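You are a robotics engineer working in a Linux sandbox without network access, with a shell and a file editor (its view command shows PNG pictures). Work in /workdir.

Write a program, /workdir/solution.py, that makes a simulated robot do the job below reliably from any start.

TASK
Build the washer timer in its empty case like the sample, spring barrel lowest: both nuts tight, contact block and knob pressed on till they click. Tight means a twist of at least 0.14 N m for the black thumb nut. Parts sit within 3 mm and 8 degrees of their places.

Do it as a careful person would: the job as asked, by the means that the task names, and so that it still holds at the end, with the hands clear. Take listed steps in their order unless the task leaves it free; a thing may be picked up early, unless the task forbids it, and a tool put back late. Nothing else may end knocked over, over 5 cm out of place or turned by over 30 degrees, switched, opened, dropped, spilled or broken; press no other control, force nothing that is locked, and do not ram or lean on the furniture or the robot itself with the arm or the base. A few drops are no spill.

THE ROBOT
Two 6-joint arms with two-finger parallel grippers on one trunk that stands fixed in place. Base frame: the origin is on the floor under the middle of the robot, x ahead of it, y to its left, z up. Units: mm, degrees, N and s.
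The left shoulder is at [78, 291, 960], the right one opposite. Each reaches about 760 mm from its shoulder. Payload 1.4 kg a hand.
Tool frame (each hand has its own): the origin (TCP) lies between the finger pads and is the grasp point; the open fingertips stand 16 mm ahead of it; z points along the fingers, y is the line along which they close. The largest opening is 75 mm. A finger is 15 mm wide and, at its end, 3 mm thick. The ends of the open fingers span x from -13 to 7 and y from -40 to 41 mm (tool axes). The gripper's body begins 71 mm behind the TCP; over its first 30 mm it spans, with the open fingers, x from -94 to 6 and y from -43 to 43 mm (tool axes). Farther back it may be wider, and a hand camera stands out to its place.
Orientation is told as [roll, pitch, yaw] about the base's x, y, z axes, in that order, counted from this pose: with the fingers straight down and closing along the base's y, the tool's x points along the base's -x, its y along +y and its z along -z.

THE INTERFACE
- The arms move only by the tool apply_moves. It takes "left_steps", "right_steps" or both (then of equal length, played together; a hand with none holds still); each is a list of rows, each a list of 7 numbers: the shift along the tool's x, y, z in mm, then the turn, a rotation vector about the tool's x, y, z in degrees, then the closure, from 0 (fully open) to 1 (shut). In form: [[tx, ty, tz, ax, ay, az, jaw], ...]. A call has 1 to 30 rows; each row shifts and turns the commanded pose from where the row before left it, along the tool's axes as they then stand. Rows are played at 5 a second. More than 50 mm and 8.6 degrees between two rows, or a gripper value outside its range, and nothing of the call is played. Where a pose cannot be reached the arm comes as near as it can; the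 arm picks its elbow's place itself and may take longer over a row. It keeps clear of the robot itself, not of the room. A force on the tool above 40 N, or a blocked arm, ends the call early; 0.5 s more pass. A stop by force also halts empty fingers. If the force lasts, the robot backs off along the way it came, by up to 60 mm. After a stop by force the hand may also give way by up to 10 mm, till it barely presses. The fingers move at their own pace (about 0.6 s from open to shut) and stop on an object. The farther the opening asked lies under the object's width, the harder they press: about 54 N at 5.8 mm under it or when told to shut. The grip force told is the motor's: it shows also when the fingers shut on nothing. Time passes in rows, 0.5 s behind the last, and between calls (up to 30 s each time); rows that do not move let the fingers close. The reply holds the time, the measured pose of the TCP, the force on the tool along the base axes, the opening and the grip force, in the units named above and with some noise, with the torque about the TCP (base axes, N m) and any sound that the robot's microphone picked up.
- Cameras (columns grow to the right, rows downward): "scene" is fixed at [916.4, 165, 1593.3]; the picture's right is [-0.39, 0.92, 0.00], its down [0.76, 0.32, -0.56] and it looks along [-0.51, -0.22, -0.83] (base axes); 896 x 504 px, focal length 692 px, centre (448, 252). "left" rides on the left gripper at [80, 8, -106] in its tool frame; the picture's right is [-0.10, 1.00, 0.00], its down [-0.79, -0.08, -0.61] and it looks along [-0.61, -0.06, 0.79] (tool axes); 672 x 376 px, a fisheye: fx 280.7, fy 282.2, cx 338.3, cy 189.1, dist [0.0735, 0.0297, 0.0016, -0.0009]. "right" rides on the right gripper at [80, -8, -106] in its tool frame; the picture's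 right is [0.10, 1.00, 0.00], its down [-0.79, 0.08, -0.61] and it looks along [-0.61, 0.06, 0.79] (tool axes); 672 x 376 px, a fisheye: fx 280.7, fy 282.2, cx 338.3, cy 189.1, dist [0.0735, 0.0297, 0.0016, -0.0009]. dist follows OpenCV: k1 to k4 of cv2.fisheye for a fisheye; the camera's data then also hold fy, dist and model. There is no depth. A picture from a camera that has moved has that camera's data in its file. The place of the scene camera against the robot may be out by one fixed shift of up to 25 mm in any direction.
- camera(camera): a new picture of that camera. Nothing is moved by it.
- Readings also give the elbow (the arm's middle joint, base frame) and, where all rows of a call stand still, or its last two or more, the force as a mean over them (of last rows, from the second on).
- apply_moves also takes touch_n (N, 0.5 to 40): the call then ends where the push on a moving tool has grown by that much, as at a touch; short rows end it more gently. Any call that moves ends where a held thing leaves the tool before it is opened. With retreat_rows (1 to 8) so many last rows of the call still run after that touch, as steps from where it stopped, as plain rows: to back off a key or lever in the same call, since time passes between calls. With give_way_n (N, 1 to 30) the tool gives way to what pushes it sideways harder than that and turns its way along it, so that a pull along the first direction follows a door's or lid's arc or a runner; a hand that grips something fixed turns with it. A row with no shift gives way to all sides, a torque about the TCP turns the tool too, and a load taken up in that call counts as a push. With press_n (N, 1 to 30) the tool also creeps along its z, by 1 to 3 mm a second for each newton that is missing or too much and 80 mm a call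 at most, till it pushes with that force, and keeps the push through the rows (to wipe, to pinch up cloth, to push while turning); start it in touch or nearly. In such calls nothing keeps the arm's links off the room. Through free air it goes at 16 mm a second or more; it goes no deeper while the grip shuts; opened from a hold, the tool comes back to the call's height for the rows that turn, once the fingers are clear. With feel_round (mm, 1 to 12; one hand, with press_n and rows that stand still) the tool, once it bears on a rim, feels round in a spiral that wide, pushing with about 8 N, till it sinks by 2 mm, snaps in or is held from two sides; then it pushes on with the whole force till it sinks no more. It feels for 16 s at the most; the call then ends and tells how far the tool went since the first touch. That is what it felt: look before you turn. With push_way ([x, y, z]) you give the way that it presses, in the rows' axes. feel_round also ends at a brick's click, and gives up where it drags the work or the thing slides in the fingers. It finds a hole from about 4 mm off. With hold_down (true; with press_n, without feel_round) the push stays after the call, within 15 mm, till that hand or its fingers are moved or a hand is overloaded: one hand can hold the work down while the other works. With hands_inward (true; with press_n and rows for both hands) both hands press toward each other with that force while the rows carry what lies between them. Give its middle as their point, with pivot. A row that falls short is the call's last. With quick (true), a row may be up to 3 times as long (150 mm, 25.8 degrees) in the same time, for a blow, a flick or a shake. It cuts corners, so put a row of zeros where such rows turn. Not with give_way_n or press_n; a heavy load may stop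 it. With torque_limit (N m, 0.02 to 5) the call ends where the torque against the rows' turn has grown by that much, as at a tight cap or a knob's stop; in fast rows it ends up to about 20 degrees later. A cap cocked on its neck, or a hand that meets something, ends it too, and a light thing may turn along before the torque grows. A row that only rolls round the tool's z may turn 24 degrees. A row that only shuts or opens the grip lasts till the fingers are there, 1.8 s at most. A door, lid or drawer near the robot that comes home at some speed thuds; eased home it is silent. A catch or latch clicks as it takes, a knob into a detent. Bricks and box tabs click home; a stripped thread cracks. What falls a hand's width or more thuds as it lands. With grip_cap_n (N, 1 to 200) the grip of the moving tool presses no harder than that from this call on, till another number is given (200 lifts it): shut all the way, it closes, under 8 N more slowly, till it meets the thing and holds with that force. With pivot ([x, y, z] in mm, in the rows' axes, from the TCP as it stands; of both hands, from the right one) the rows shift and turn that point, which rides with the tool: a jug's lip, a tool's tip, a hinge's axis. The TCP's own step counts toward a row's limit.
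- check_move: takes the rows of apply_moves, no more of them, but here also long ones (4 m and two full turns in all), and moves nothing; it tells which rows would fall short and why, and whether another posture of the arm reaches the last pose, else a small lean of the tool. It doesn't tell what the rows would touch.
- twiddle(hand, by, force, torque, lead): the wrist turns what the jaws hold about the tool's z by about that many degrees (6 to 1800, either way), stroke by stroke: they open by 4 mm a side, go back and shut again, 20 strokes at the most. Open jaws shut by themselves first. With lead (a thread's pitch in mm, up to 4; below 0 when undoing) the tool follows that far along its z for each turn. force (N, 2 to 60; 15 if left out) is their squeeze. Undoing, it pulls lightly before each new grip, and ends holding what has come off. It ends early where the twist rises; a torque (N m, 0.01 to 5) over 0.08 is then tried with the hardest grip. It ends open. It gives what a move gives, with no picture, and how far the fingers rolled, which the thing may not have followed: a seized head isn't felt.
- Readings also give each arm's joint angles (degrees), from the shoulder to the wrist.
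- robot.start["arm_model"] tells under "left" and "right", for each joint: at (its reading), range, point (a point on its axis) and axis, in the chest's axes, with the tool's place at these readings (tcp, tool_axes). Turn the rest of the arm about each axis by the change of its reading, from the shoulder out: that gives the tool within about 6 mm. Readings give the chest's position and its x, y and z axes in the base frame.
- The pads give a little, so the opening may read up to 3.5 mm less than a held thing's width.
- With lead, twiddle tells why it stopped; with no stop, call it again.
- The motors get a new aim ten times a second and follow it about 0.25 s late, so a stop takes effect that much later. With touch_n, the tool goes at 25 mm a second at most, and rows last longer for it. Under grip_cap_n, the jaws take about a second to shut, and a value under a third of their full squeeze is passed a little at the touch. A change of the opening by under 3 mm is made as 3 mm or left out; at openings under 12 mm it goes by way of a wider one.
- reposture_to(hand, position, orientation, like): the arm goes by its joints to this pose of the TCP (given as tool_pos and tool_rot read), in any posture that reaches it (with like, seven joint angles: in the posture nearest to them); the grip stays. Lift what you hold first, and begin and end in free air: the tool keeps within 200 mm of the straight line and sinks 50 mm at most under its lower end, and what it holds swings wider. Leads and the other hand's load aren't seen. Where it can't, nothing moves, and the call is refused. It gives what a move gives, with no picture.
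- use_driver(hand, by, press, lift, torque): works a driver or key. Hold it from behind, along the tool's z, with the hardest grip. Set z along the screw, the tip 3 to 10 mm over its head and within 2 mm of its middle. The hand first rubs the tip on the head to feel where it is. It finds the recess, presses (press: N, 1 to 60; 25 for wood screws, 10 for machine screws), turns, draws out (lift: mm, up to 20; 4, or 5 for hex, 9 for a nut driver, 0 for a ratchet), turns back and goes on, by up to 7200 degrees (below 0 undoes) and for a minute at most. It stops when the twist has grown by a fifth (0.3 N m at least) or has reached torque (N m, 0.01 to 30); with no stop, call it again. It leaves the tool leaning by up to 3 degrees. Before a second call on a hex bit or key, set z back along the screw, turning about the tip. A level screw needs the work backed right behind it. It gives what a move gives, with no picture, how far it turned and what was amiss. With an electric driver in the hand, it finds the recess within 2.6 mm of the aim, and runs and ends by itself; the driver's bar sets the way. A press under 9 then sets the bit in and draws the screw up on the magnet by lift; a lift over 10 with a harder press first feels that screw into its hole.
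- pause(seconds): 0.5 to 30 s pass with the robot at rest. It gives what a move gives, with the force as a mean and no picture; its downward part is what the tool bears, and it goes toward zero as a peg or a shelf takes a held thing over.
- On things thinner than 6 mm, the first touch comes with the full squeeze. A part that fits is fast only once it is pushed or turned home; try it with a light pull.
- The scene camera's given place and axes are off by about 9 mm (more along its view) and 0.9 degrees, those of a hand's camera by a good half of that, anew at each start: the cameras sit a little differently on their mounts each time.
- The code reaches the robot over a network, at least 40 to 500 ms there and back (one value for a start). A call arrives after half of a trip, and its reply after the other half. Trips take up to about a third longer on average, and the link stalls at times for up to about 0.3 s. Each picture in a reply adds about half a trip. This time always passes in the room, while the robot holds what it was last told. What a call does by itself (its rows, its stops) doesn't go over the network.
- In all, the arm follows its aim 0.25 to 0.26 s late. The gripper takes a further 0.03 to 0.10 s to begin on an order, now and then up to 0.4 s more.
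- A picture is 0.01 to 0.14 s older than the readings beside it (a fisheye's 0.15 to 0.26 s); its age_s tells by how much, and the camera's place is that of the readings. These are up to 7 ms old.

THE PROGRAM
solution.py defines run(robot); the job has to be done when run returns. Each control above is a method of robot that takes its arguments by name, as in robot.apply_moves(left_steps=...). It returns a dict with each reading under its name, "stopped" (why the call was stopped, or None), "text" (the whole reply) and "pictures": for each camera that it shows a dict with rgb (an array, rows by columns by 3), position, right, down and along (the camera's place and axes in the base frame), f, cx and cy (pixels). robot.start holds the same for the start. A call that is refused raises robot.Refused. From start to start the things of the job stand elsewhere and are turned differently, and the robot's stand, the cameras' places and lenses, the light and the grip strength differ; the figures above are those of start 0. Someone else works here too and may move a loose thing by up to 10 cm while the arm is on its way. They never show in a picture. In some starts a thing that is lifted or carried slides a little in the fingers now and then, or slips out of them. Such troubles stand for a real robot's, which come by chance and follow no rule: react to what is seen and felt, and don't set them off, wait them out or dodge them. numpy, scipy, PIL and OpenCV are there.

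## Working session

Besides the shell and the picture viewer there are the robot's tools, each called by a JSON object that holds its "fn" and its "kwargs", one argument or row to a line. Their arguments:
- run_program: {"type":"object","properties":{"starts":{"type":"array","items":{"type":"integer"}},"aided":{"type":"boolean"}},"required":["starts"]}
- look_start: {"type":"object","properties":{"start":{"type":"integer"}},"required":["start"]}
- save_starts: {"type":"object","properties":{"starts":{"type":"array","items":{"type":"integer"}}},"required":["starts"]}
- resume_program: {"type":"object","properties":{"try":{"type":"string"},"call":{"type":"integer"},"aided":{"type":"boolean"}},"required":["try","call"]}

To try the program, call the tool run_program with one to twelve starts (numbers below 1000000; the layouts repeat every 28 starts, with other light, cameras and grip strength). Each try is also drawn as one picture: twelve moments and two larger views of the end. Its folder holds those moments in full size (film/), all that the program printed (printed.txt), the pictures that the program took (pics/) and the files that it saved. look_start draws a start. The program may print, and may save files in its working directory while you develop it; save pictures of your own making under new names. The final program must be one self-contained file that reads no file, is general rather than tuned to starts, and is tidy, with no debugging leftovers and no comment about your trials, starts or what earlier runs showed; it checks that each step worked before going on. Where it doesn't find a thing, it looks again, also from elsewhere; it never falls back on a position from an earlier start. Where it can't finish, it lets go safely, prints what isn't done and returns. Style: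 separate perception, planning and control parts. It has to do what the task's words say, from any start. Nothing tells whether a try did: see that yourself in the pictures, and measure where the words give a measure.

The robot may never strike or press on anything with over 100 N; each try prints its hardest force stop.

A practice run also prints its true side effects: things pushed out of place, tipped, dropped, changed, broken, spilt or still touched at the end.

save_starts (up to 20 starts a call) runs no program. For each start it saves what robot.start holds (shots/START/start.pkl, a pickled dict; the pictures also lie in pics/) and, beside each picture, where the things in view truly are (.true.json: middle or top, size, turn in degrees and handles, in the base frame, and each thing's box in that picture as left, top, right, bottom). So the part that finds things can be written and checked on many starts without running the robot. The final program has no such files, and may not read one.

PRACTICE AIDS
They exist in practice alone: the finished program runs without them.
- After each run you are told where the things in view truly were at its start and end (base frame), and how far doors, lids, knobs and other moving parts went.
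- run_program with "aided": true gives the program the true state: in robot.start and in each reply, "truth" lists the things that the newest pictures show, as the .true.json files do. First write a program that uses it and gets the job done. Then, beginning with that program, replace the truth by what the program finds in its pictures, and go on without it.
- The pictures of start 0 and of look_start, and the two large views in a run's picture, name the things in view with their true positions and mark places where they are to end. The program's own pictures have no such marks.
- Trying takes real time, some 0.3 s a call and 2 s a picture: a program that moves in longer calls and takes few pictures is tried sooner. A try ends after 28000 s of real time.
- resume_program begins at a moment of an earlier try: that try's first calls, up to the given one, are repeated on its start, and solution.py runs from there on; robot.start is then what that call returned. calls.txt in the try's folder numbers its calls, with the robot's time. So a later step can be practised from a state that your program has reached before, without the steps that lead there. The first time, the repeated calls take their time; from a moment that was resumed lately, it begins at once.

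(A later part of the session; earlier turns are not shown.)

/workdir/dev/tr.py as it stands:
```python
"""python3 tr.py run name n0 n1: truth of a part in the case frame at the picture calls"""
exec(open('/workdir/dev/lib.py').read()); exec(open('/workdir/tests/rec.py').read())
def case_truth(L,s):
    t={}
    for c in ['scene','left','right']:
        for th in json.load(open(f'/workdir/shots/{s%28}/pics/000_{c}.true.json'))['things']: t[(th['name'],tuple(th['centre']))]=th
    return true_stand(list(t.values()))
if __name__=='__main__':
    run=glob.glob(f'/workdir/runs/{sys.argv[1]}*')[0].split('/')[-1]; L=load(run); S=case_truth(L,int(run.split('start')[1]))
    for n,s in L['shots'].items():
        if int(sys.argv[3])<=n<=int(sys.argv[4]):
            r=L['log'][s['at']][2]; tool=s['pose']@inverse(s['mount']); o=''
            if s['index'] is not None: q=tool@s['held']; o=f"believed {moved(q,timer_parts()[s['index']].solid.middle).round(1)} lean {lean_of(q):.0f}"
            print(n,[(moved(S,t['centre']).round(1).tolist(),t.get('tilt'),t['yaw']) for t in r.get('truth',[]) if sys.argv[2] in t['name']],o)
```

{"fn": "run_program", "kwargs": {
  "starts": [171,179,186,188,190,193,195,173,174,176,182,189],
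  "aided": true
}}

```text
start 171: the program ran to its end; ended at 1122 s after 561 calls; force stops 0; side effects: none; picture: runs/039_start171/film.png
truly, at the start (base frame, mm): spring barrel middle [515.0, 249.0, 746.0], turned 20.0 degrees; white gear middle [366.0, 320.0, 745.0], turned -45.0 degrees; yellow gear middle [262.0, 354.0, 742.0], turned -100.0 degrees; blue gear middle [429.0, 268.0, 745.0], turned -129.0 degrees; brass gear middle [328.0, 247.0, 743.0], turned -171.0 degrees; switch cam middle [422.0, 110.0, 742.0], turned 149.0 degrees; timer top plate middle [615.0, -72.0, 750.0], turned -44.0 degrees; contact block middle [310.0, 422.0, 741.0], turned -77.0 degrees; black thumb nut middle [449.0, 323.0, 744.0], turned 19.0 degrees; black thumb nut middle [535.0, 60.0, 744.0], turned 100.0 degrees; timer knob middle [402.0, 199.0, 747.0], turned -179.0 degrees; fan cord middle [572.0, 450.0, 742.0]; block battery middle [663.0, 268.0, 744.0], turned 125.0 degrees
truly, at the end (base frame, mm): spring barrel middle [537.0, 158.0, 761.0], turned 7.0 degrees; white gear middle [585.0, 122.0, 762.0], turned -55.0 degrees; yellow gear middle [562.0, 127.0, 767.0], turned -52.0 degrees; blue gear middle [566.0, 151.0, 772.0], turned -163.0 degrees; brass gear middle [538.0, 158.0, 775.0], turned -172.0 degrees; switch cam middle [538.0, 158.0, 784.0], turned 158.0 degrees; timer top plate middle [552.0, 143.0, 793.0], turned -45.0 degrees; contact block middle [513.0, 134.0, 768.0], turned 134.0 degrees; black thumb nut middle [511.0, 185.0, 801.0], turned -53.0 degrees; black thumb nut middle [595.0, 100.0, 801.0], turned -29.0 degrees; timer knob middle [537.0, 158.0, 806.0], turned -158.0 degrees; soldering gun plug middle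 [207.0, 667.0, 773.0], turned -54.0 degrees; power strip switch middle [233.0, 686.0, 765.0], turned to 12.0 degrees (shut -12.0, open 12.0); soldering gun cord middle [247.0, 712.0, 758.0]; power strip middle [272.0, 714.0, 748.0], turned -54.0 degrees; steel cap middle [437.0, 682.0, 743.0], turned -45.0 degrees
truly, parts that move: power strip switch turns from -12 (shut) to 12 (open) degrees: 12 at the start, 12 to 12 on the way, 12 at the end
561 the timer is built

start 179: the program ran to its end; ended at 1113 s after 539 calls; force stops 0; side effects: none; picture: runs/039_start179/film.png
truly, at the start (base frame, mm): spring barrel middle [224.0, 64.0, 746.0], turned 83.0 degrees; white gear middle [397.0, 91.0, 745.0], turned 21.0 degrees; yellow gear middle [352.0, 35.0, 745.0], turned -157.0 degrees; blue gear middle [301.0, 95.0, 745.0], turned 83.0 degrees; brass gear middle [356.0, 186.0, 743.0], turned -59.0 degrees; switch cam middle [202.0, 255.0, 739.0], turned 146.0 degrees; timer top plate middle [545.0, -211.0, 750.0], turned -45.0 degrees; contact block middle [243.0, 186.0, 743.0], turned -23.0 degrees; black thumb nut middle [357.0, -46.0, 744.0], turned 86.0 degrees; black thumb nut middle [259.0, 135.0, 744.0], turned -67.0 degrees; timer knob middle [267.0, 261.0, 744.0], turned 61.0 degrees; fan cord middle [501.0, 308.0, 742.0]; block battery middle [593.0, 126.0, 744.0], turned 125.0 degrees
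truly, at the end (base frame, mm): white gear middle [514.0, -19.0, 762.0], turned 1.0 degrees; yellow gear middle [491.0, -15.0, 767.0], turned 163.0 degrees; blue gear middle [496.0, 10.0, 772.0], turned 83.0 degrees; brass gear middle [467.0, 17.0, 775.0], turned -70.0 degrees; switch cam middle [467.0, 17.0, 784.0], turned -5.0 degrees; timer top plate middle [482.0, 2.0, 793.0], turned -45.0 degrees; contact block middle [442.0, -8.0, 768.0], turned 135.0 degrees; black thumb nut middle [525.0, -41.0, 801.0], turned 27.0 degrees; black thumb nut middle [440.0, 44.0, 801.0], turned -55.0 degrees; timer knob middle [467.0, 17.0, 806.0], turned 61.0 degrees; soldering gun plug middle [136.0, 526.0, 773.0], turned -54.0 degrees; power strip switch middle [162.0, 544.0, 765.0], turned to 12.0 degrees (shut -12.0, open 12.0); soldering gun cord middle [177.0, 571.0, 758.0]; power strip middle [201.0, 573.0, 748.0], turned -54.0 degrees; red analogue probe middle [316.0, 647.0, 784.0], turned -116.0 degrees; thermostat middle [407.0, 569.0, 790.0], turned -10.0 degrees
truly, parts that move: power strip switch turns from -12 (shut) to 12 (open) degrees: 12 at the start, 12 to 12 on the way, 12 at the end
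539 the timer is built

start 186: the program ran to its end; ended at 750 s after 322 calls; force stops 0; side effects: none; picture: runs/039_start186/film.png
truly, at the start (base frame, mm): spring barrel middle [363.0, -21.0, 746.0], turned -157.0 degrees; white gear middle [227.0, 249.0, 742.0], turned 150.0 degrees; yellow gear middle [268.0, 81.0, 745.0], turned -101.0 degrees; blue gear middle [329.0, 163.0, 745.0], turned 160.0 degrees; brass gear middle [272.0, 210.0, 742.0], turned 40.0 degrees; switch cam middle [488.0, -105.0, 742.0], turned -80.0 degrees; timer top plate middle [545.0, -211.0, 750.0], turned -45.0 degrees; contact block middle [376.0, -106.0, 744.0], turned 157.0 degrees; black thumb nut middle [249.0, 24.0, 744.0], turned -131.0 degrees; black thumb nut middle [442.0, -54.0, 744.0], turned -24.0 degrees; timer knob middle [402.0, 75.0, 747.0], turned -64.0 degrees; fan cord middle [501.0, 308.0, 742.0]; block battery middle [593.0, 126.0, 744.0], turned 125.0 degrees; block battery middle [636.0, 84.0, 744.0], turned 145.0 degrees; cartridge fuse middle [656.0, 190.0, 741.0], turned -45.0 degrees; fan plug middle [443.0, 507.0, 769.0], turned -55.0 degrees
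truly, at the end (base frame, mm): spring barrel middle [467.0, 17.0, 761.0], turned -126.0 degrees; white gear middle [514.0, -19.0, 762.0], turned -157.0 degrees; yellow gear middle [491.0, -15.0, 767.0], turned -50.0 degrees; blue gear middle [495.0, 10.0, 772.0], turned -180.0 degrees; brass gear middle [438.0, -149.0, 760.0], turned 47.0 degrees; switch cam middle [488.0, -105.0, 742.0], turned -80.0 degrees; timer top plate middle [545.0, -211.0, 750.0], turned -45.0 degrees; contact block middle [376.0, -106.0, 744.0], turned 157.0 degrees; black thumb nut middle [249.0, 24.0, 744.0], turned -131.0 degrees; black thumb nut middle [442.0, -54.0, 744.0], turned -24.0 degrees; timer knob middle [402.0, 75.0, 747.0], turned -64.0 degrees; soldering gun plug middle [136.0, 526.0, 773.0], turned -54.0 degrees; power strip switch middle [162.0, 544.0, 765.0], turned to 12.0 degrees (shut -12.0, open 12.0); soldering gun cord middle [177.0, 571.0, 758.0]; power strip middle [201.0, 573.0, 748.0], turned -54.0 degrees; red analogue probe middle [316.0, 647.0, 784.0], turned -116.0 degrees
truly, parts that move: power strip switch turns from -12 (shut) to 12 (open) degrees: 12 at the start, 12 to 12 on the way, 12 at the end
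177 the brass gear lies elsewhere
207 the brass gear lies elsewhere
217 the brass gear lies elsewhere
227 the brass gear lies elsewhere
237 the brass gear lies elsewhere
247 the brass gear lies elsewhere
257 the brass gear lies elsewhere
267 the brass gear lies elsewhere
277 the brass gear lies elsewhere
287 the brass gear lies elsewhere
297 the brass gear lies elsewhere
307 the brass gear lies elsewhere
317 the brass gear lies elsewhere
322 not done: brass gear, switch cam, contact block, top plate, thumb nut, thumb nut, knob

start 188: the program ran to its end; ended at 1245 s after 692 calls; force stops 0; side effects: none; picture: runs/039_start188/film.png
truly, at the start (base frame, mm): spring barrel middle [355.0, 169.0, 743.0], turned -142.0 degrees; white gear middle [440.0, -130.0, 745.0], turned 128.0 degrees; yellow gear middle [399.0, -60.0, 745.0], turned -79.0 degrees; blue gear middle [498.0, -179.0, 745.0], turned 135.0 degrees; brass gear middle [497.0, -40.0, 743.0], turned -41.0 degrees; switch cam middle [505.0, 72.0, 742.0], turned -60.0 degrees; timer top plate middle [651.0, -317.0, 750.0], turned -45.0 degrees; contact block middle [564.0, -209.0, 744.0], turned -142.0 degrees; black thumb nut middle [359.0, 12.0, 744.0], turned 54.0 degrees; black thumb nut middle [631.0, -190.0, 744.0], turned -88.0 degrees; timer knob middle [252.0, 129.0, 744.0], turned 18.0 degrees; soldering gun plug middle [242.0, 420.0, 773.0], turned -54.0 degrees; power strip switch middle [268.0, 438.0, 765.0], turned to 12.0 degrees (shut -12.0, open 12.0); fan cord middle [608.0, 202.0, 742.0]; soldering gun cord middle [283.0, 465.0, 758.0]
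truly, at the end (base frame, mm): spring barrel middle [573.0, -89.0, 761.0], turned -145.0 degrees; white gear middle [620.0, -125.0, 762.0], turned 71.0 degrees; yellow gear middle [597.0, -121.0, 767.0], turned -128.0 degrees; blue gear middle [601.0, -96.0, 772.0], turned -169.0 degrees; brass gear middle [573.0, -89.0, 775.0], turned -46.0 degrees; switch cam middle [573.0, -89.0, 784.0], turned -62.0 degrees; timer top plate middle [588.0, -104.0, 793.0], turned -44.0 degrees; contact block middle [548.0, -114.0, 768.0], turned 134.0 degrees; black thumb nut middle [546.0, -62.0, 801.0], turned -25.0 degrees; black thumb nut middle [631.0, -147.0, 801.0], turned -135.0 degrees; timer knob middle [573.0, -89.0, 806.0], turned -68.0 degrees; soldering gun cord middle [283.0, 465.0, 758.0]; power strip middle [307.0, 467.0, 748.0], turned -54.0 degrees; steel wire middle [457.0, 528.0, 782.0], turned -45.0 degrees; washer middle [487.0, 516.0, 781.0], turned -45.0 degrees; washer middle [496.0, 504.0, 781.0], turned -45.0 degrees
truly, parts that move: power strip switch turns from -12 (shut) to 12 (open) degrees: 12 at the start, 12 to 12 on the way, 12 at the end; red clip jaw turns from 0 (shut) to 28 (open) degrees: -0 at the start, -0 to -0 on the way, -0 at the end
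116 the brass gear lies elsewhere
119 the brass gear lies elsewhere
262 the right hand finds no place to look from
692 the timer is built

start 190: the program ran to its end; ended at 1343 s after 623 calls; force stops 0; side effects: none; picture: runs/039_start190/film.png
truly, at the start (base frame, mm): spring barrel middle [541.0, -25.0, 746.0], turned -112.0 degrees; white gear middle [463.0, 210.0, 745.0], turned -6.0 degrees; yellow gear middle [431.0, 284.0, 745.0], turned 80.0 degrees; blue gear middle [395.0, 178.0, 745.0], turned -83.0 degrees; brass gear middle [246.0, 301.0, 740.0], turned 106.0 degrees; switch cam middle [500.0, 175.0, 742.0], turned -56.0 degrees; timer top plate middle [616.0, -141.0, 750.0], turned -45.0 degrees; contact block middle [326.0, 86.0, 744.0], turned -66.0 degrees; black thumb nut middle [264.0, 182.0, 744.0], turned 27.0 degrees; black thumb nut middle [443.0, 18.0, 744.0], turned -130.0 degrees; timer knob middle [337.0, 355.0, 744.0], turned 123.0 degrees; soldering gun plug middle [207.0, 596.0, 773.0], turned -54.0 degrees; fan cord middle [572.0, 379.0, 742.0]; power strip switch middle [233.0, 615.0, 765.0], turned to 12.0 degrees (shut -12.0, open 12.0); soldering gun cord middle [247.0, 642.0, 758.0]; fan plug middle [514.0, 578.0, 769.0], turned -55.0 degrees
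truly, at the end (base frame, mm): spring barrel middle [537.0, 87.0, 761.0], turned -132.0 degrees; white gear middle [585.0, 51.0, 762.0], turned -35.0 degrees; yellow gear middle [562.0, 56.0, 767.0], turned 58.0 degrees; blue gear middle [566.0, 80.0, 772.0], turned -103.0 degrees; brass gear middle [537.0, 87.0, 775.0], turned -13.0 degrees; switch cam middle [537.0, 88.0, 784.0], turned -58.0 degrees; timer top plate middle [553.0, 73.0, 793.0], turned -45.0 degrees; contact block middle [513.0, 63.0, 768.0], turned 135.0 degrees; black thumb nut middle [511.0, 115.0, 801.0], turned 27.0 degrees; black thumb nut middle [595.0, 30.0, 801.0], turned -173.0 degrees; timer knob middle [537.0, 88.0, 806.0], turned 112.0 degrees; soldering gun plug middle [207.0, 596.0, 773.0], turned -54.0 degrees; power strip switch middle [233.0, 615.0, 765.0], turned to 12.0 degrees (shut -12.0, open 12.0); soldering gun cord middle [247.0, 642.0, 758.0]; power strip middle [272.0, 643.0, 748.0], turned -54.0 degrees; red analogue probe middle [387.0, 717.0, 784.0], turned -116.0 degrees
truly, parts that move: power strip switch turns from -12 (shut) to 12 (open) degrees: 12 at the start, 12 to 12 on the way, 12 at the end
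240 the fingers do not get round the top plate
623 the timer is built

start 193: the program ran to its end; ended at 467 s after 194 calls; force stops 0; side effects: none; picture: runs/039_start193/film.png
truly, at the start (base frame, mm): spring barrel middle [482.0, 143.0, 746.0], turned -166.0 degrees; white gear middle [358.0, 101.0, 745.0], turned -152.0 degrees; yellow gear middle [631.0, 15.0, 745.0], turned -16.0 degrees; blue gear middle [278.0, 328.0, 742.0], turned -94.0 degrees; brass gear middle [407.0, 172.0, 743.0], turned 38.0 degrees; switch cam middle [455.0, -37.0, 742.0], turned 114.0 degrees; timer top plate middle [581.0, -176.0, 750.0], turned -45.0 degrees; contact block middle [197.0, 287.0, 741.0], turned 110.0 degrees; black thumb nut middle [359.0, 280.0, 744.0], turned 33.0 degrees; black thumb nut middle [419.0, 34.0, 744.0], turned 57.0 degrees; timer knob middle [304.0, 77.0, 747.0], turned 145.0 degrees; fan cord middle [537.0, 344.0, 742.0]; block battery middle [628.0, 162.0, 744.0], turned 125.0 degrees; fan plug middle [479.0, 542.0, 769.0], turned -55.0 degrees; socket block middle [479.0, 542.0, 747.0], turned -55.0 degrees; soldering gun plug middle [171.0, 561.0, 773.0], turned -54.0 degrees
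truly, at the end (base frame, mm): spring barrel middle [502.0, 53.0, 761.0], turned -157.0 degrees; white gear middle [550.0, 16.0, 762.0], turned -158.0 degrees; yellow gear middle [526.0, 20.0, 767.0], turned -43.0 degrees; blue gear middle [531.0, 45.0, 772.0], turned -55.0 degrees; brass gear middle [578.0, 139.0, 741.0], turned -114.0 degrees; switch cam middle [455.0, -37.0, 742.0], turned 114.0 degrees; timer top plate middle [581.0, -176.0, 750.0], turned -45.0 degrees; contact block middle [197.0, 287.0, 741.0], turned 110.0 degrees; black thumb nut middle [359.0, 280.0, 744.0], turned 33.0 degrees; black thumb nut middle [419.0, 34.0, 744.0], turned 57.0 degrees; timer knob middle [304.0, 77.0, 747.0], turned 145.0 degrees; soldering gun plug middle [171.0, 561.0, 773.0], turned -54.0 degrees; power strip switch middle [198.0, 579.0, 765.0], turned to 12.0 degrees (shut -12.0, open 12.0); soldering gun cord middle [212.0, 606.0, 758.0]; power strip middle [236.0, 608.0, 748.0], turned -54.0 degrees; steel wire middle [387.0, 669.0, 782.0], turned -45.0 degrees
truly, parts that move: power strip switch turns from -12 (shut) to 12 (open) degrees: 12 at the start, 12 to 12 on the way, 12 at the end
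141 the left arm did not get where it was sent
169 no hand can take the brass gear
171 no hand can take the brass gear
173 no hand can take the brass gear
175 no hand can take the brass gear
177 no hand can take the brass gear
179 no hand can take the brass gear
181 no hand can take the brass gear
183 no hand can take the brass gear
185 no hand can take the brass gear
187 no hand can take the brass gear
189 no hand can take the brass gear
191 no hand can take the brass gear
193 no hand can take the brass gear
194 not done: brass gear, switch cam, contact block, top plate, thumb nut, thumb nut, knob

start 195: the program ran to its end; ended at 1264 s after 624 calls; force stops 0; side effects: none; picture: runs/039_start195/film.png
truly, at the start (base frame, mm): spring barrel middle [441.0, 112.0, 746.0], turned -48.0 degrees; white gear middle [364.0, 108.0, 745.0], turned -47.0 degrees; yellow gear middle [401.0, 18.0, 745.0], turned -92.0 degrees; blue gear middle [402.0, 183.0, 745.0], turned -34.0 degrees; brass gear middle [300.0, 233.0, 740.0], turned 139.0 degrees; switch cam middle [495.0, -82.0, 742.0], turned -131.0 degrees; timer top plate middle [616.0, -211.0, 750.0], turned -45.0 degrees; contact block middle [314.0, 134.0, 744.0], turned 53.0 degrees; black thumb nut middle [350.0, 42.0, 744.0], turned -12.0 degrees; black thumb nut middle [533.0, -153.0, 744.0], turned -160.0 degrees; timer knob middle [267.0, 62.0, 747.0], turned 19.0 degrees; fan cord middle [572.0, 309.0, 742.0]; block battery middle [663.0, 127.0, 744.0], turned 125.0 degrees
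truly, at the end (base frame, mm): spring barrel middle [537.0, 17.0, 761.0], turned -51.0 degrees; white gear middle [585.0, -19.0, 762.0], turned -67.0 degrees; yellow gear middle [562.0, -14.0, 767.0], turned -92.0 degrees; blue gear middle [566.0, 10.0, 772.0], turned -48.0 degrees; brass gear middle [537.0, 17.0, 775.0], turned 60.0 degrees; switch cam middle [538.0, 17.0, 784.0], turned -123.0 degrees; timer top plate middle [554.0, 2.0, 793.0], turned -45.0 degrees; contact block middle [513.0, -8.0, 768.0], turned 135.0 degrees; black thumb nut middle [595.0, -41.0, 801.0], turned -153.0 degrees; black thumb nut middle [511.0, 44.0, 801.0], turned 122.0 degrees; timer knob middle [537.0, 17.0, 806.0], turned 97.0 degrees; soldering gun plug middle [207.0, 526.0, 773.0], turned -54.0 degrees; power strip switch middle [233.0, 544.0, 765.0], turned to 12.0 degrees (shut -12.0, open 12.0); soldering gun cord middle [247.0, 571.0, 758.0]; power strip middle [271.0, 573.0, 748.0], turned -54.0 degrees; red analogue probe middle [387.0, 647.0, 784.0], turned -116.0 degrees
truly, parts that move: power strip switch turns from -12 (shut) to 12 (open) degrees: 12 at the start, 12 to 12 on the way, 12 at the end
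229 the right hand finds no place to look from
257 the top plate lies elsewhere
624 the timer is built

start 173: the program ran to its end; ended at 1358 s after 715 calls; force stops 0; side effects: none; picture: runs/039_start173/film.png
truly, at the start (base frame, mm): spring barrel middle [299.0, 292.0, 743.0], turned -45.0 degrees; white gear middle [391.0, 328.0, 742.0], turned -179.0 degrees; yellow gear middle [482.0, 91.0, 745.0], turned 3.0 degrees; blue gear middle [541.0, 6.0, 745.0], turned 16.0 degrees; brass gear middle [486.0, 204.0, 743.0], turned 129.0 degrees; switch cam middle [664.0, -26.0, 742.0], turned -104.0 degrees; timer top plate middle [687.0, -140.0, 750.0], turned -45.0 degrees; contact block middle [387.0, 94.0, 744.0], turned -91.0 degrees; black thumb nut middle [429.0, 168.0, 744.0], turned -80.0 degrees; black thumb nut middle [364.0, 160.0, 744.0], turned -27.0 degrees; timer knob middle [337.0, 256.0, 744.0], turned 140.0 degrees; soldering gun plug middle [277.0, 597.0, 773.0], turned -54.0 degrees; power strip switch middle [303.0, 615.0, 765.0], turned to 12.0 degrees (shut -12.0, open 12.0); fan cord middle [643.0, 379.0, 742.0]; soldering gun cord middle [318.0, 642.0, 758.0]; power strip middle [342.0, 644.0, 748.0], turned -54.0 degrees
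truly, at the end (base frame, mm): spring barrel middle [609.0, 88.0, 761.0], turned -5.0 degrees; white gear middle [655.0, 52.0, 762.0], turned 102.0 degrees; yellow gear middle [633.0, 56.0, 767.0], turned -5.0 degrees; blue gear middle [637.0, 81.0, 772.0], turned 28.0 degrees; brass gear middle [608.0, 88.0, 775.0], turned 120.0 degrees; switch cam middle [609.0, 88.0, 784.0], turned -95.0 degrees; timer top plate middle [624.0, 73.0, 793.0], turned -46.0 degrees; contact block middle [583.0, 63.0, 768.0], turned 135.0 degrees; black thumb nut middle [666.0, 30.0, 801.0], turned -148.0 degrees; black thumb nut middle [581.0, 115.0, 801.0], turned 173.0 degrees; timer knob middle [608.0, 88.0, 806.0], turned 145.0 degrees; soldering gun plug middle [277.0, 597.0, 773.0], turned -54.0 degrees; soldering gun cord middle [318.0, 642.0, 758.0]; power strip middle [342.0, 644.0, 748.0], turned -54.0 degrees; red multimeter probe middle [286.0, 803.0, 739.0], turned 115.0 degrees; red analogue probe middle [457.0, 718.0, 784.0], turned -116.0 degrees
truly, parts that move: power strip switch turns from -12 (shut) to 12 (open) degrees: 12 at the start, 12 to 12 on the way, 12 at the end
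155 the switch cam lies elsewhere
715 the timer is built

start 174: the program ran to its end; ended at 1675 s after 735 calls; force stops 0; side effects: none; picture: runs/039_start174/film.png
truly, at the start (base frame, mm): spring barrel middle [530.0, 150.0, 746.0], turned -41.0 degrees; white gear middle [357.0, 283.0, 742.0], turned 148.0 degrees; yellow gear middle [442.0, 94.0, 745.0], turned -115.0 degrees; blue gear middle [353.0, 88.0, 745.0], turned 24.0 degrees; brass gear middle [476.0, 213.0, 743.0], turned -46.0 degrees; switch cam middle [477.0, 53.0, 742.0], turned 53.0 degrees; timer top plate middle [651.0, -176.0, 750.0], turned -45.0 degrees; contact block middle [533.0, -23.0, 744.0], turned 102.0 degrees; black thumb nut middle [466.0, -20.0, 744.0], turned 173.0 degrees; black thumb nut middle [619.0, 103.0, 744.0], turned 70.0 degrees; timer knob middle [344.0, 198.0, 747.0], turned -34.0 degrees; fan cord middle [607.0, 344.0, 742.0]; soldering gun plug middle [242.0, 561.0, 773.0], turned -54.0 degrees
truly, at the end (base frame, mm): spring barrel middle [573.0, 53.0, 761.0], turned -51.0 degrees; white gear middle [620.0, 16.0, 762.0], turned 62.0 degrees; yellow gear middle [597.0, 21.0, 767.0], turned -115.0 degrees; blue gear middle [601.0, 46.0, 772.0], turned 36.0 degrees; brass gear middle [573.0, 53.0, 775.0], turned -51.0 degrees; switch cam middle [573.0, 52.0, 784.0], turned 43.0 degrees; timer top plate middle [588.0, 37.0, 793.0], turned -45.0 degrees; contact block middle [548.0, 28.0, 768.0], turned 135.0 degrees; black thumb nut middle [631.0, -5.0, 801.0], turned 111.0 degrees; black thumb nut middle [546.0, 79.0, 801.0], turned -2.0 degrees; timer knob middle [573.0, 53.0, 806.0], turned -5.0 degrees; soldering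 gun plug middle [242.0, 561.0, 773.0], turned -54.0 degrees; power strip switch middle [268.0, 580.0, 765.0], turned to 12.0 degrees (shut -12.0, open 12.0); soldering gun cord middle [282.0, 606.0, 758.0]; power strip middle [307.0, 608.0, 748.0], turned -54.0 degrees; red analogue probe middle [422.0, 682.0, 784.0], turned -116.0 degrees
truly, parts that move: power strip switch turns from -12 (shut) to 12 (open) degrees: 12 at the start, 12 to 12 on the way, 12 at the end
219 the contact block lies elsewhere
347 the top plate lies elsewhere
735 the timer is built

start 176: the program ran to its end; ended at 1566 s after 658 calls; force stops 0; side effects: none; picture: runs/039_start176/film.png
truly, at the start (base frame, mm): spring barrel middle [285.0, 53.0, 743.0], turned -148.0 degrees; white gear middle [300.0, -183.0, 745.0], turned 106.0 degrees; yellow gear middle [465.0, -319.0, 745.0], turned -88.0 degrees; blue gear middle [354.0, -41.0, 745.0], turned 92.0 degrees; brass gear middle [386.0, -170.0, 743.0], turned 123.0 degrees; switch cam middle [375.0, 52.0, 739.0], turned 178.0 degrees; timer top plate middle [286.0, -485.0, 750.0], turned -90.0 degrees; contact block middle [273.0, -369.0, 744.0], turned 131.0 degrees; black thumb nut middle [238.0, -455.0, 744.0], turned -111.0 degrees; black thumb nut middle [398.0, -388.0, 744.0], turned -170.0 degrees; timer knob middle [318.0, -307.0, 747.0], turned -158.0 degrees; soldering gun plug middle [518.0, 325.0, 773.0], turned -99.0 degrees; power strip switch middle [550.0, 320.0, 765.0], turned to 12.0 degrees (shut -12.0, open 12.0); block battery middle [558.0, -340.0, 744.0], turned 100.0 degrees; block battery middle [558.0, -280.0, 744.0], turned 80.0 degrees; soldering gun cord middle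 [579.0, 329.0, 758.0]
truly, at the end (base frame, mm): spring barrel middle [392.0, -268.0, 761.0], turned 169.0 degrees; white gear middle [400.0, -327.0, 762.0], turned 115.0 degrees; yellow gear middle [387.0, -308.0, 767.0], turned 142.0 degrees; blue gear middle [407.0, -293.0, 772.0], turned -65.0 degrees; brass gear middle [392.0, -268.0, 775.0], turned 66.0 degrees; switch cam middle [392.0, -268.0, 784.0], turned 136.0 degrees; timer top plate middle [393.0, -289.0, 793.0], turned -90.0 degrees; contact block middle [357.0, -268.0, 768.0], turned 90.0 degrees; black thumb nut middle [392.0, -350.0, 801.0], turned 137.0 degrees; black thumb nut middle [392.0, -230.0, 801.0], turned 29.0 degrees; timer knob middle [392.0, -268.0, 806.0], turned -108.0 degrees
truly, parts that move: power strip switch turns from -12 (shut) to 12 (open) degrees: 12 at the start, 12 to 12 on the way, 12 at the end
91 the yellow gear lies elsewhere
106 the yellow gear is not between the fingers
130 the yellow gear lies elsewhere
154 the yellow gear lies elsewhere
203 the blue gear lies elsewhere
658 the timer is built

start 182: the program ran to its end; ended at 1408 s after 667 calls; force stops 0; side effects: none; picture: runs/039_start182/film.png
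truly, at the start (base frame, mm): spring barrel middle [566.0, -28.0, 746.0], turned -26.0 degrees; white gear middle [379.0, 159.0, 745.0], turned 115.0 degrees; yellow gear middle [468.0, 31.0, 745.0], turned 158.0 degrees; blue gear middle [361.0, 308.0, 744.0], turned 31.0 degrees; brass gear middle [467.0, 190.0, 743.0], turned -54.0 degrees; switch cam middle [384.0, 369.0, 739.0], turned 34.0 degrees; timer top plate middle [651.0, -105.0, 750.0], turned -45.0 degrees; contact block middle [448.0, 341.0, 744.0], turned -73.0 degrees; black thumb nut middle [348.0, 225.0, 744.0], turned -43.0 degrees; black thumb nut middle [692.0, 106.0, 744.0], turned -129.0 degrees; timer knob middle [410.0, 249.0, 747.0], turned 22.0 degrees; fan cord middle [608.0, 414.0, 742.0]; soldering gun plug middle [242.0, 632.0, 773.0], turned -54.0 degrees; block battery middle [699.0, 232.0, 744.0], turned 125.0 degrees
truly, at the end (base frame, mm): spring barrel middle [573.0, 123.0, 761.0], turned -35.0 degrees; white gear middle [620.0, 87.0, 762.0], turned 96.0 degrees; yellow gear middle [597.0, 91.0, 767.0], turned 118.0 degrees; blue gear middle [602.0, 116.0, 772.0], turned 9.0 degrees; brass gear middle [573.0, 123.0, 775.0], turned -63.0 degrees; switch cam middle [573.0, 123.0, 784.0], turned 2.0 degrees; timer top plate middle [589.0, 108.0, 793.0], turned -45.0 degrees; contact block middle [548.0, 98.0, 768.0], turned 135.0 degrees; black thumb nut middle [631.0, 65.0, 801.0], turned -70.0 degrees; black thumb nut middle [546.0, 150.0, 801.0], turned -178.0 degrees; timer knob middle [573.0, 123.0, 806.0], turned 30.0 degrees
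truly, parts that move: power strip switch turns from -12 (shut) to 12 (open) degrees: 12 at the start, 12 to 12 on the way, 12 at the end
254 the thumb nut lies elsewhere
667 the timer is built

start 189: the program ran to its end; ended at 1111 s after 551 calls; force stops 1, the hardest at 40 N; side effects: none; picture: runs/039_start189/film.png
truly, at the start (base frame, mm): spring barrel middle [286.0, -174.0, 746.0], turned -3.0 degrees; white gear middle [413.0, -258.0, 745.0], turned -3.0 degrees; yellow gear middle [408.0, -188.0, 745.0], turned -21.0 degrees; blue gear middle [346.0, -290.0, 745.0], turned -58.0 degrees; brass gear middle [278.0, -12.0, 740.0], turned 76.0 degrees; switch cam middle [192.0, -439.0, 742.0], turned 91.0 degrees; timer top plate middle [236.0, -585.0, 750.0], turned -90.0 degrees; contact block middle [228.0, -102.0, 744.0], turned -128.0 degrees; black thumb nut middle [352.0, -484.0, 744.0], turned 62.0 degrees; black thumb nut middle [415.0, -382.0, 744.0], turned 113.0 degrees; timer knob middle [379.0, -45.0, 744.0], turned 19.0 degrees; block battery middle [509.0, -380.0, 744.0], turned 80.0 degrees; block battery middle [509.0, -440.0, 744.0], turned 100.0 degrees; cartridge fuse middle [598.0, -380.0, 741.0], turned -90.0 degrees; cartridge fuse middle [598.0, -441.0, 741.0], turned -70.0 degrees; soldering gun plug middle [468.0, 226.0, 773.0], turned -99.0 degrees
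truly, at the end (base frame, mm): spring barrel middle [342.0, -368.0, 761.0], turned -44.0 degrees; white gear middle [350.0, -427.0, 762.0], turned -123.0 degrees; yellow gear middle [337.0, -407.0, 767.0], turned -80.0 degrees; blue gear middle [358.0, -393.0, 772.0], turned 132.0 degrees; brass gear middle [342.0, -368.0, 775.0], turned -35.0 degrees; switch cam middle [342.0, -368.0, 784.0], turned 89.0 degrees; timer top plate middle [343.0, -389.0, 793.0], turned -90.0 degrees; contact block middle [307.0, -368.0, 768.0], turned 91.0 degrees; black thumb nut middle [337.0, -496.0, 748.0], turned -103.0 degrees; black thumb nut middle [342.0, -450.0, 801.0], turned 25.0 degrees; timer knob middle [379.0, -45.0, 744.0], turned 19.0 degrees; block battery middle [509.0, -440.0, 744.0], turned 100.0 degrees
truly, parts that move: power strip switch turns from -12 (shut) to 12 (open) degrees: 12 at the start, 12 to 12 on the way, 12 at the end
251 the thumb nut is not between the fingers
429 the thumb nut is not where it was seen
447 the thumb nut lies elsewhere
467 the right arm did not get where it was sent
473 the right arm did not get where it was sent
479 the right arm did not get where it was sent
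485 the right arm did not get where it was sent
491 the right arm did not get where it was sent
497 the right arm did not get where it was sent
503 the right arm did not get where it was sent
509 the right arm did not get where it was sent
515 the right arm did not get where it was sent
521 the right arm did not get where it was sent
527 the right arm did not get where it was sent
533 the right arm did not get where it was sent
539 the right arm did not get where it was sent
545 the right arm did not get where it was sent
551 not done: thumb nut, knob
```

```bash
cd /workdir; nn(){ awk -F'|' -v a=$2 -v b=$3 '$1>=a && $1<=b' runs/$1/notes.txt | cut -c1-190; }; nn 039_start186 125 222 | grep -v "     cam [0-9]"; cd dev; python3 tr.py 039_start186 brass 125 210
```

```text
125|271   check 0.96/52 height 0.0 lean 1 ray 0.73 1.0 1.0 0.9 0.2 0.2 0.1 0.1
125|271 checkpoint yellow gear
127|280 == yellow gear left 4 [-95.0 210.0 0.0] 20/-120 [-5.5 -17.5 21.9] 20/-70 12.0
131|288    sight 0.73 [0.0 -1.0 0.0]
131|288    stance 0.72 lean 0
131|288    fit 0.98/130 sink 0.4 [-0.1 -0.5 -0.0] [-95.1 208.5 -0.0] lean 0 ray -0.76
133|291    fit 0.93/126 sink 0.4 [-1.4 -1.0 -0.1] [-95.2 208.4 0.0] lean 0 ray -0.68
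135|294    fit 0.76/112 sink 0.3 [-1.5 -0.5 -0.2] [-94.7 208.5 -0.0] lean 0 ray -0.63
135|294   at grip: ahead -0.6 aside 2.2 deep 0.9 open 24
137|297   shut 8.9 57.3
140|304    held 0.82/108 [0.6 -0.2 0.5 0.1 -0.0 0.0]
142|306    held 0.81/112 [0.3 0.1 -0.2 0.0 0.2 -0.0]
142|306   hover [0.2 -0.3 2.2 -0.2 0.2 0.1]
143|309   peck [1.3 -0.7 -5.3 -0.1 -0.2 -0.2] [0.1 0.6 0.0]
144|310   deepen 1.8
145|312   deepen 1.7
146|313   lowered [0.9 -0.8 2.8 -0.0 -0.4 0.0]
149|318   check 0.96/128 height 1.5 lean 1 ray 0.78 1.0 1.0 1.0 0.2 0.2 0.2 0.1
149|318 checkpoint blue gear
150|326 == blue gear right 4 [6.0 224.0 0.0] 20/20 [15.3 -3.0 26.9] 20/40 12.0
154|336    sight 0.77 [-0.0 -2.0 0.0]
154|336    stance 0.75 lean 0
154|336    fit 0.97/134 sink 0.4 [0.5 0.4 0.1] [6.5 222.4 0.1] lean 0 ray -0.80
156|338    fit 0.83/135 sink 0.4 [2.7 1.2 0.1] [7.2 222.6 0.1] lean 1 ray -0.70
158|341    fit 0.43/121 sink 0.4 [-0.4 -0.2 0.1] [5.7 221.3 0.0] lean 0 ray -0.64
158|341   at grip: ahead -1.1 aside -1.0 deep 0.0 open 24
160|344   shut 9.5 57.2
163|350      steady 0.63 slid 0.68
163|350    held 0.63/125 [0.5 -0.3 0.9 -0.0 0.1 0.0]
165|352      cam surprised 0.47/437 s74
166|352      steady 0.41 slid 0.45
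166|352    held 0.41/128 [-0.2 -0.1 0.2 -0.1 0.1 -0.0]
166|352   hover [-1.0 0.1 -0.1 0.1 -0.1 0.1]
168|357   peck [0.6 0.3 -6.4 0.1 -0.1 -1.0] [-0.1 -0.2 0.0]
169|359   lowered [0.7 -0.3 1.0 -0.2 0.0 -0.2]
172|362   check 0.85/98 height 1.0 lean 1 ray 0.79 0.8 0.8 0.8 0.8 0.1 0.2 0.1
172|362 checkpoint brass gear
174|374 == brass gear left 6 [-1.0 297.0 -3.0] 10/-120 [-60.0 170.0 0.0] 10/-80 12.0
177|382    sight 0.32 [-1.0 -3.0 0.0]
177|382    stance 0.46 lean 180
177|382    fit 0.86/80 sink 0.8 [0.4 -0.3 -2.1] [-0.6 296.7 4.7] lean 175 ray -0.85
177|382 >> the brass gear lies elsewhere
180|388      cam rejected 0.29/12 s0 [0.0 0.0 0.0]
180|388    sight 0.62 [-1.0 2.0 0.0]
180|388    stance 0.62 lean 180
180|388    fit 1.00/74 sink 1.1 [0.7 -0.7 -1.5] [-0.9 297.1 5.3] lean 174 ray -0.95
180|388 == brass gear left 44 [-1.9 297.0 6.8] -35/-75 [-140.0 -75.1 24.9] 55/-90 12.0
182|392      cam rejected 0.26/51 s0 [0.0 0.0 0.0]
184|396      cam rejected 0.22/11 s0 [0.0 0.0 0.0]
184|396    sight 0.63 [1.0 0.0 0.0]
184|396    stance 0.65 lean 180
184|396    fit 1.00/72 sink 1.1 [-0.2 -0.4 -1.7] [-1.1 296.6 5.1] lean 176 ray -0.95
186|399      cam rejected 0.27/51 s0 [0.0 0.0 0.0]
188|402    fit 0.93/105 sink 1.0 [-0.5 -0.7 2.0] [-1.5 295.4 7.3] lean 175 ray -0.99
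190|404      cam rejected 0.33/57 s0 [0.0 0.0 0.0]
190|404    fit 0.95/94 sink 1.0 [-0.2 -0.1 -0.2] [-1.3 295.4 8.0] lean 174 ray -0.99
190|404   at grip: ahead -1.9 aside 0.1 deep 0.5 open 61
192|408   shut 43.3 53.6
196|417    held 0.87/71 [1.2 0.3 0.8 -0.0 -0.2 -0.0]
198|420   lowered [1.9 0.5 -1.5 -0.2 0.4 -0.0]
202|432 == brass gear right 11 [-139.6 -73.4 22.9] -30/-90 [-141.5 -79.2 9.8] 40/-30 12.0
207|444    sight 0.05 [-7.0 4.0 0.0]
207|444    stance 0.29 lean 90
207|444    sight 0.07 [81.0 4.0 0.0]
207|444    fit 0.73/106 sink 0.5 [0.6 0.3 0.0] [-137.9 -80.0 22.9] lean 90 ray -0.88
207|444    fit 0.74/91 sink 0.5 [1.5 -2.6 0.0] [-138.1 -76.1 22.9] lean 90 ray -0.88
207|444 >> the brass gear lies elsewhere
210|449    sight 0.22 [-8.0 3.0 0.0]
210|449    stance 0.32 lean 90
210|449    sight 0.22 [-8.0 3.0 0.0]
210|449    fit 0.76/114 sink 0.4 [0.9 1.4 0.0] [-137.1 -79.5 22.9] lean 90 ray -0.88
210|449    fit 0.76/114 sink 0.4 [0.9 0.4 0.0] [-137.1 -79.5 22.9] lean 90 ray -0.88
211|457 == brass gear left 8 [-137.1 -79.5 22.9] 45/-87 [-20.0 259.1 6.0] -35/-90 12.0
217|470    sight 0.04 [-3.0 -5.0 0.0]
217|470    stance 0.24 lean 90
217|470    sight 0.05 [104.0 -10.0 0.0]
217|470    fit 0.64/64 sink 0.4 [0.9 0.8 -0.0] [-135.5 -76.0 22.9] lean 90 ray -0.71
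217|470    fit 0.50/90 sink 0.4 [1.5 0.1 0.0] [-135.6 -79.4 22.9] lean 90 ray -0.73
217|470 >> the brass gear lies elsewhere
220|476    sight 0.08 [-6.0 -1.0 0.0]
220|476    stance 0.31 lean 90
220|476    sight 0.08 [-6.0 -1.0 0.0]
220|476    fit 0.65/65 sink 0.4 [1.1 1.4 -0.0] [-135.5 -75.6 22.9] lean 90 ray -0.73
220|476    fit 0.67/65 sink 0.4 [0.1 0.5 -0.0] [-135.4 -75.6 22.9] lean 90 ray -0.73
222|485 == brass gear right 12 [-135.5 -75.6 22.9] -25/-79 [-141.5 -79.2 9.8] 45/-30 12.0
125 [([-1.4, 296.0, 4.0], 6, 40.0)] 
131 [([-1.4, 296.0, 4.0], 6, 40.0)] 
133 [([-1.4, 296.0, 4.0], 6, 40.0)] 
135 [([-1.4, 296.0, 4.0], 6, 40.0)] 
140 [([-1.4, 296.0, 4.0], 6, 40.0)] believed [ -6.  -16.1  80.5] lean 0
142 [([-1.4, 296.0, 4.0], 6, 40.0)] believed [ -5.9 -17.5  46.9] lean 0
149 [([-1.4, 296.0, 4.0], 6, 40.0)] 
154 [([-1.4, 296.0, 4.0], 6, 40.0)] 
156 [([-1.4, 296.0, 4.0], 6, 40.0)] 
158 [([-1.4, 296.0, 4.0], 6, 40.0)] 
163 [([-1.4, 296.0, 4.0], 6, 40.0)] believed [11.8 -5.  82.7] lean 1
166 [([-1.4, 296.0, 4.0], 6, 40.0)] believed [14.6 -3.5 49.3] lean 0
172 [([-1.4, 296.0, 4.0], 6, 40.0)] 
177 [([-1.4, 296.0, 4.0], 6, 40.0)] 
180 [([-1.4, 296.0, 4.0], 6, 40.0)] 
182 [([-1.4, 296.0, 4.0], 6, 40.0)] 
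184 [([-1.4, 296.0, 4.0], 6, 40.0)] 
186 [([-1.4, 296.0, 4.0], 6, 40.0)] 
188 [([-1.4, 296.0, 4.0], 6, 40.0)] 
190 [([-1.4, 296.0, 4.0], 6, 40.0)] 
196 [([-139.3, -73.8, 52.0], 90, 47.0)] believed [-139.9  -75.    53.7] lean 91
205 [([-137.9, -75.2, 22.0], 90, 47.0)] 
207 [([-137.9, -75.2, 22.0], 90, 47.0)] 
210 [([-137.9, -75.2, 22.0], 90, 47.0)] 
```

```bash
cd /workdir; nn(){ awk -F'|' -v a=$2 -v b=$3 '$1>=a && $1<=b' runs/$1/notes.txt | cut -c1-190; }; nn 039_start193 115 172 ; cd dev; python3 tr.py 039_start193 brass 115 150
```

```text
116|274      cam 0.68/343 s1 [-0.0 0.2 -0.4]
116|274    fit 0.94/133 sink 0.6 [1.4 -2.0 0.1] [36.7 374.5 -2.8] lean 0 ray -0.71
118|277      cam 0.66/268 s3 [-0.3 0.1 0.2]
118|277    fit 0.56/119 sink 0.5 [1.4 -0.9 -0.0] [37.5 374.8 -2.9] lean 0 ray -0.65
118|277   at grip: ahead -2.1 aside 2.4 deep 0.6 open 25
120|282   shut 9.6 52.5
123|289      cam 0.73/738 s3 [-0.2 1.4 -0.7]
123|289      steady 0.73 slid 0.75
123|289    held 0.73/127 [-0.4 0.1 0.9 0.1 -0.1 0.0]
125|292      cam 0.71/725 s1 [-0.2 0.1 0.2]
125|292      steady 0.63 slid 0.65
125|292    held 0.63/126 [-0.3 0.0 0.3 0.0 0.1 -0.0]
125|292   hover [-1.4 -0.8 3.0 -0.0 0.2 0.1]
127|297   peck [-0.7 -0.1 -10.1 -0.1 0.5 -0.2] [0.1 -0.3 0.0]
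128|299   lowered [-1.3 0.2 0.5 0.1 0.6 -0.2]
131|302      cam 0.76/775 s3 [-0.3 -0.2 -0.3]
131|302   check 0.98/101 height 1.1 lean 1 ray 0.81 1.0 1.0 1.0 0.1 0.1 0.2 0.1
131|302 checkpoint brass gear
131|302 == brass gear left 3 [18.0 174.0 0.0] 10/-70 [0.0 22.0 31.8] 10/-70 12.0
133|308      cam 0.79/384 s0 [-0.1 0.1 -0.1]
133|308    sight 0.77 [-1.0 0.0 0.0]
133|308    stance 0.80 lean 0
133|308    fit 0.91/142 sink 0.4 [0.7 -0.3 -0.0] [17.7 173.7 -0.0] lean 0 ray -0.84
135|311      cam 0.69/205 s1 [0.1 0.2 0.2]
135|311    fit 0.90/133 sink 0.3 [0.1 -0.6 -0.2] [17.7 173.5 0.0] lean 0 ray -0.75
137|314      cam 0.62/142 s0 [-0.0 0.0 0.1]
137|314    fit 0.87/130 sink 0.3 [0.2 -0.6 0.0] [17.7 173.5 -0.0] lean 0 ray -0.72
137|314   at grip: ahead 0.2 aside 0.6 deep -0.4 open 27
139|318   shut 13.0 53.0
141|324   !! stopped in row 14 (left hand): the held thing left the tool; the commanded pose is now the measured one
141|324   short [-0.0 0.8 -1.8 0.8 -0.1 0.3]
141|324 >> the left arm did not get where it was sent
145|331   short [-0.1 -0.5 0.0 4.8 -0.1 0.0]
147|334   short [-0.1 0.6 0.0 5.9 0.0 -0.0]
151|340      cam 0.70/566 s3 [-0.4 0.0 -1.4]
153|343      cam 0.64/491 s2 [0.6 0.2 0.6]
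155|347      cam 0.49/112 s0 [-0.0 0.1 0.1]
157|351      cam 0.75/532 s2 [-0.5 0.6 -0.3]
161|364      cam 0.74/926 s0 [0.4 0.3 0.0]
163|367      cam 0.75/867 s4 [0.2 1.2 0.5]
165|370      cam 0.74/703 s5 [-0.6 0.4 -1.1]
165|370 survey brass[117.0 29.0 7.0]0.32 switc[-97.0 -9.0 0.0]0.63 conta[-62.0 410.0 3.0]0.46 top p[-107.0 -195.0 10.0]0.44 thumb[-72.0 68.0 0.0]0.51 thumb[60.0 285.0 0.0]0.49 knob[-123.0 18
169|414      cam 0.72/788 s1 [0.1 -0.7 0.1]
169|414    sight 0.80 [-2.0 1.0 0.0]
169|414    stance 0.77 lean 180
169|414    fit 0.90/86 sink 0.3 [-0.9 0.7 0.0] [115.1 28.7 6.9] lean 179 ray -0.79
169|414 >> no hand can take the brass gear
171|418      cam 0.74/799 s8 [-0.2 0.5 -0.3]
171|418    sight 0.72 [0.0 1.0 0.0]
171|418    stance 0.72 lean 180
171|418    fit 0.78/86 sink 0.3 [-0.2 0.8 0.0] [115.9 28.5 6.8] lean 180 ray -0.79
171|418 >> no hand can take the brass gear
116 [([16.9, 174.4, 5.0], 0, 38.0)] 
118 [([16.9, 174.4, 5.0], 0, 38.0)] 
123 [([16.9, 174.4, 5.0], 0, 38.0)] believed [14.8 -1.2 80.4] lean 0
125 [([16.9, 174.4, 5.0], 0, 38.0)] believed [14.7 -1.8 52.2] lean 0
131 [([16.9, 174.4, 5.0], 0, 38.0)] 
133 [([16.9, 174.4, 5.0], 0, 38.0)] 
135 [([16.9, 174.4, 5.0], 0, 38.0)] 
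137 [([16.9, 174.4, 5.0], 0, 38.0)] 
```

```bash
cd /workdir/dev; python3 show.py 039_start186 177 180 184 188 207 210 217 220 --part 4 --half 65 --scale 3 --cols 4 --plain
```

```text
(no output)
```

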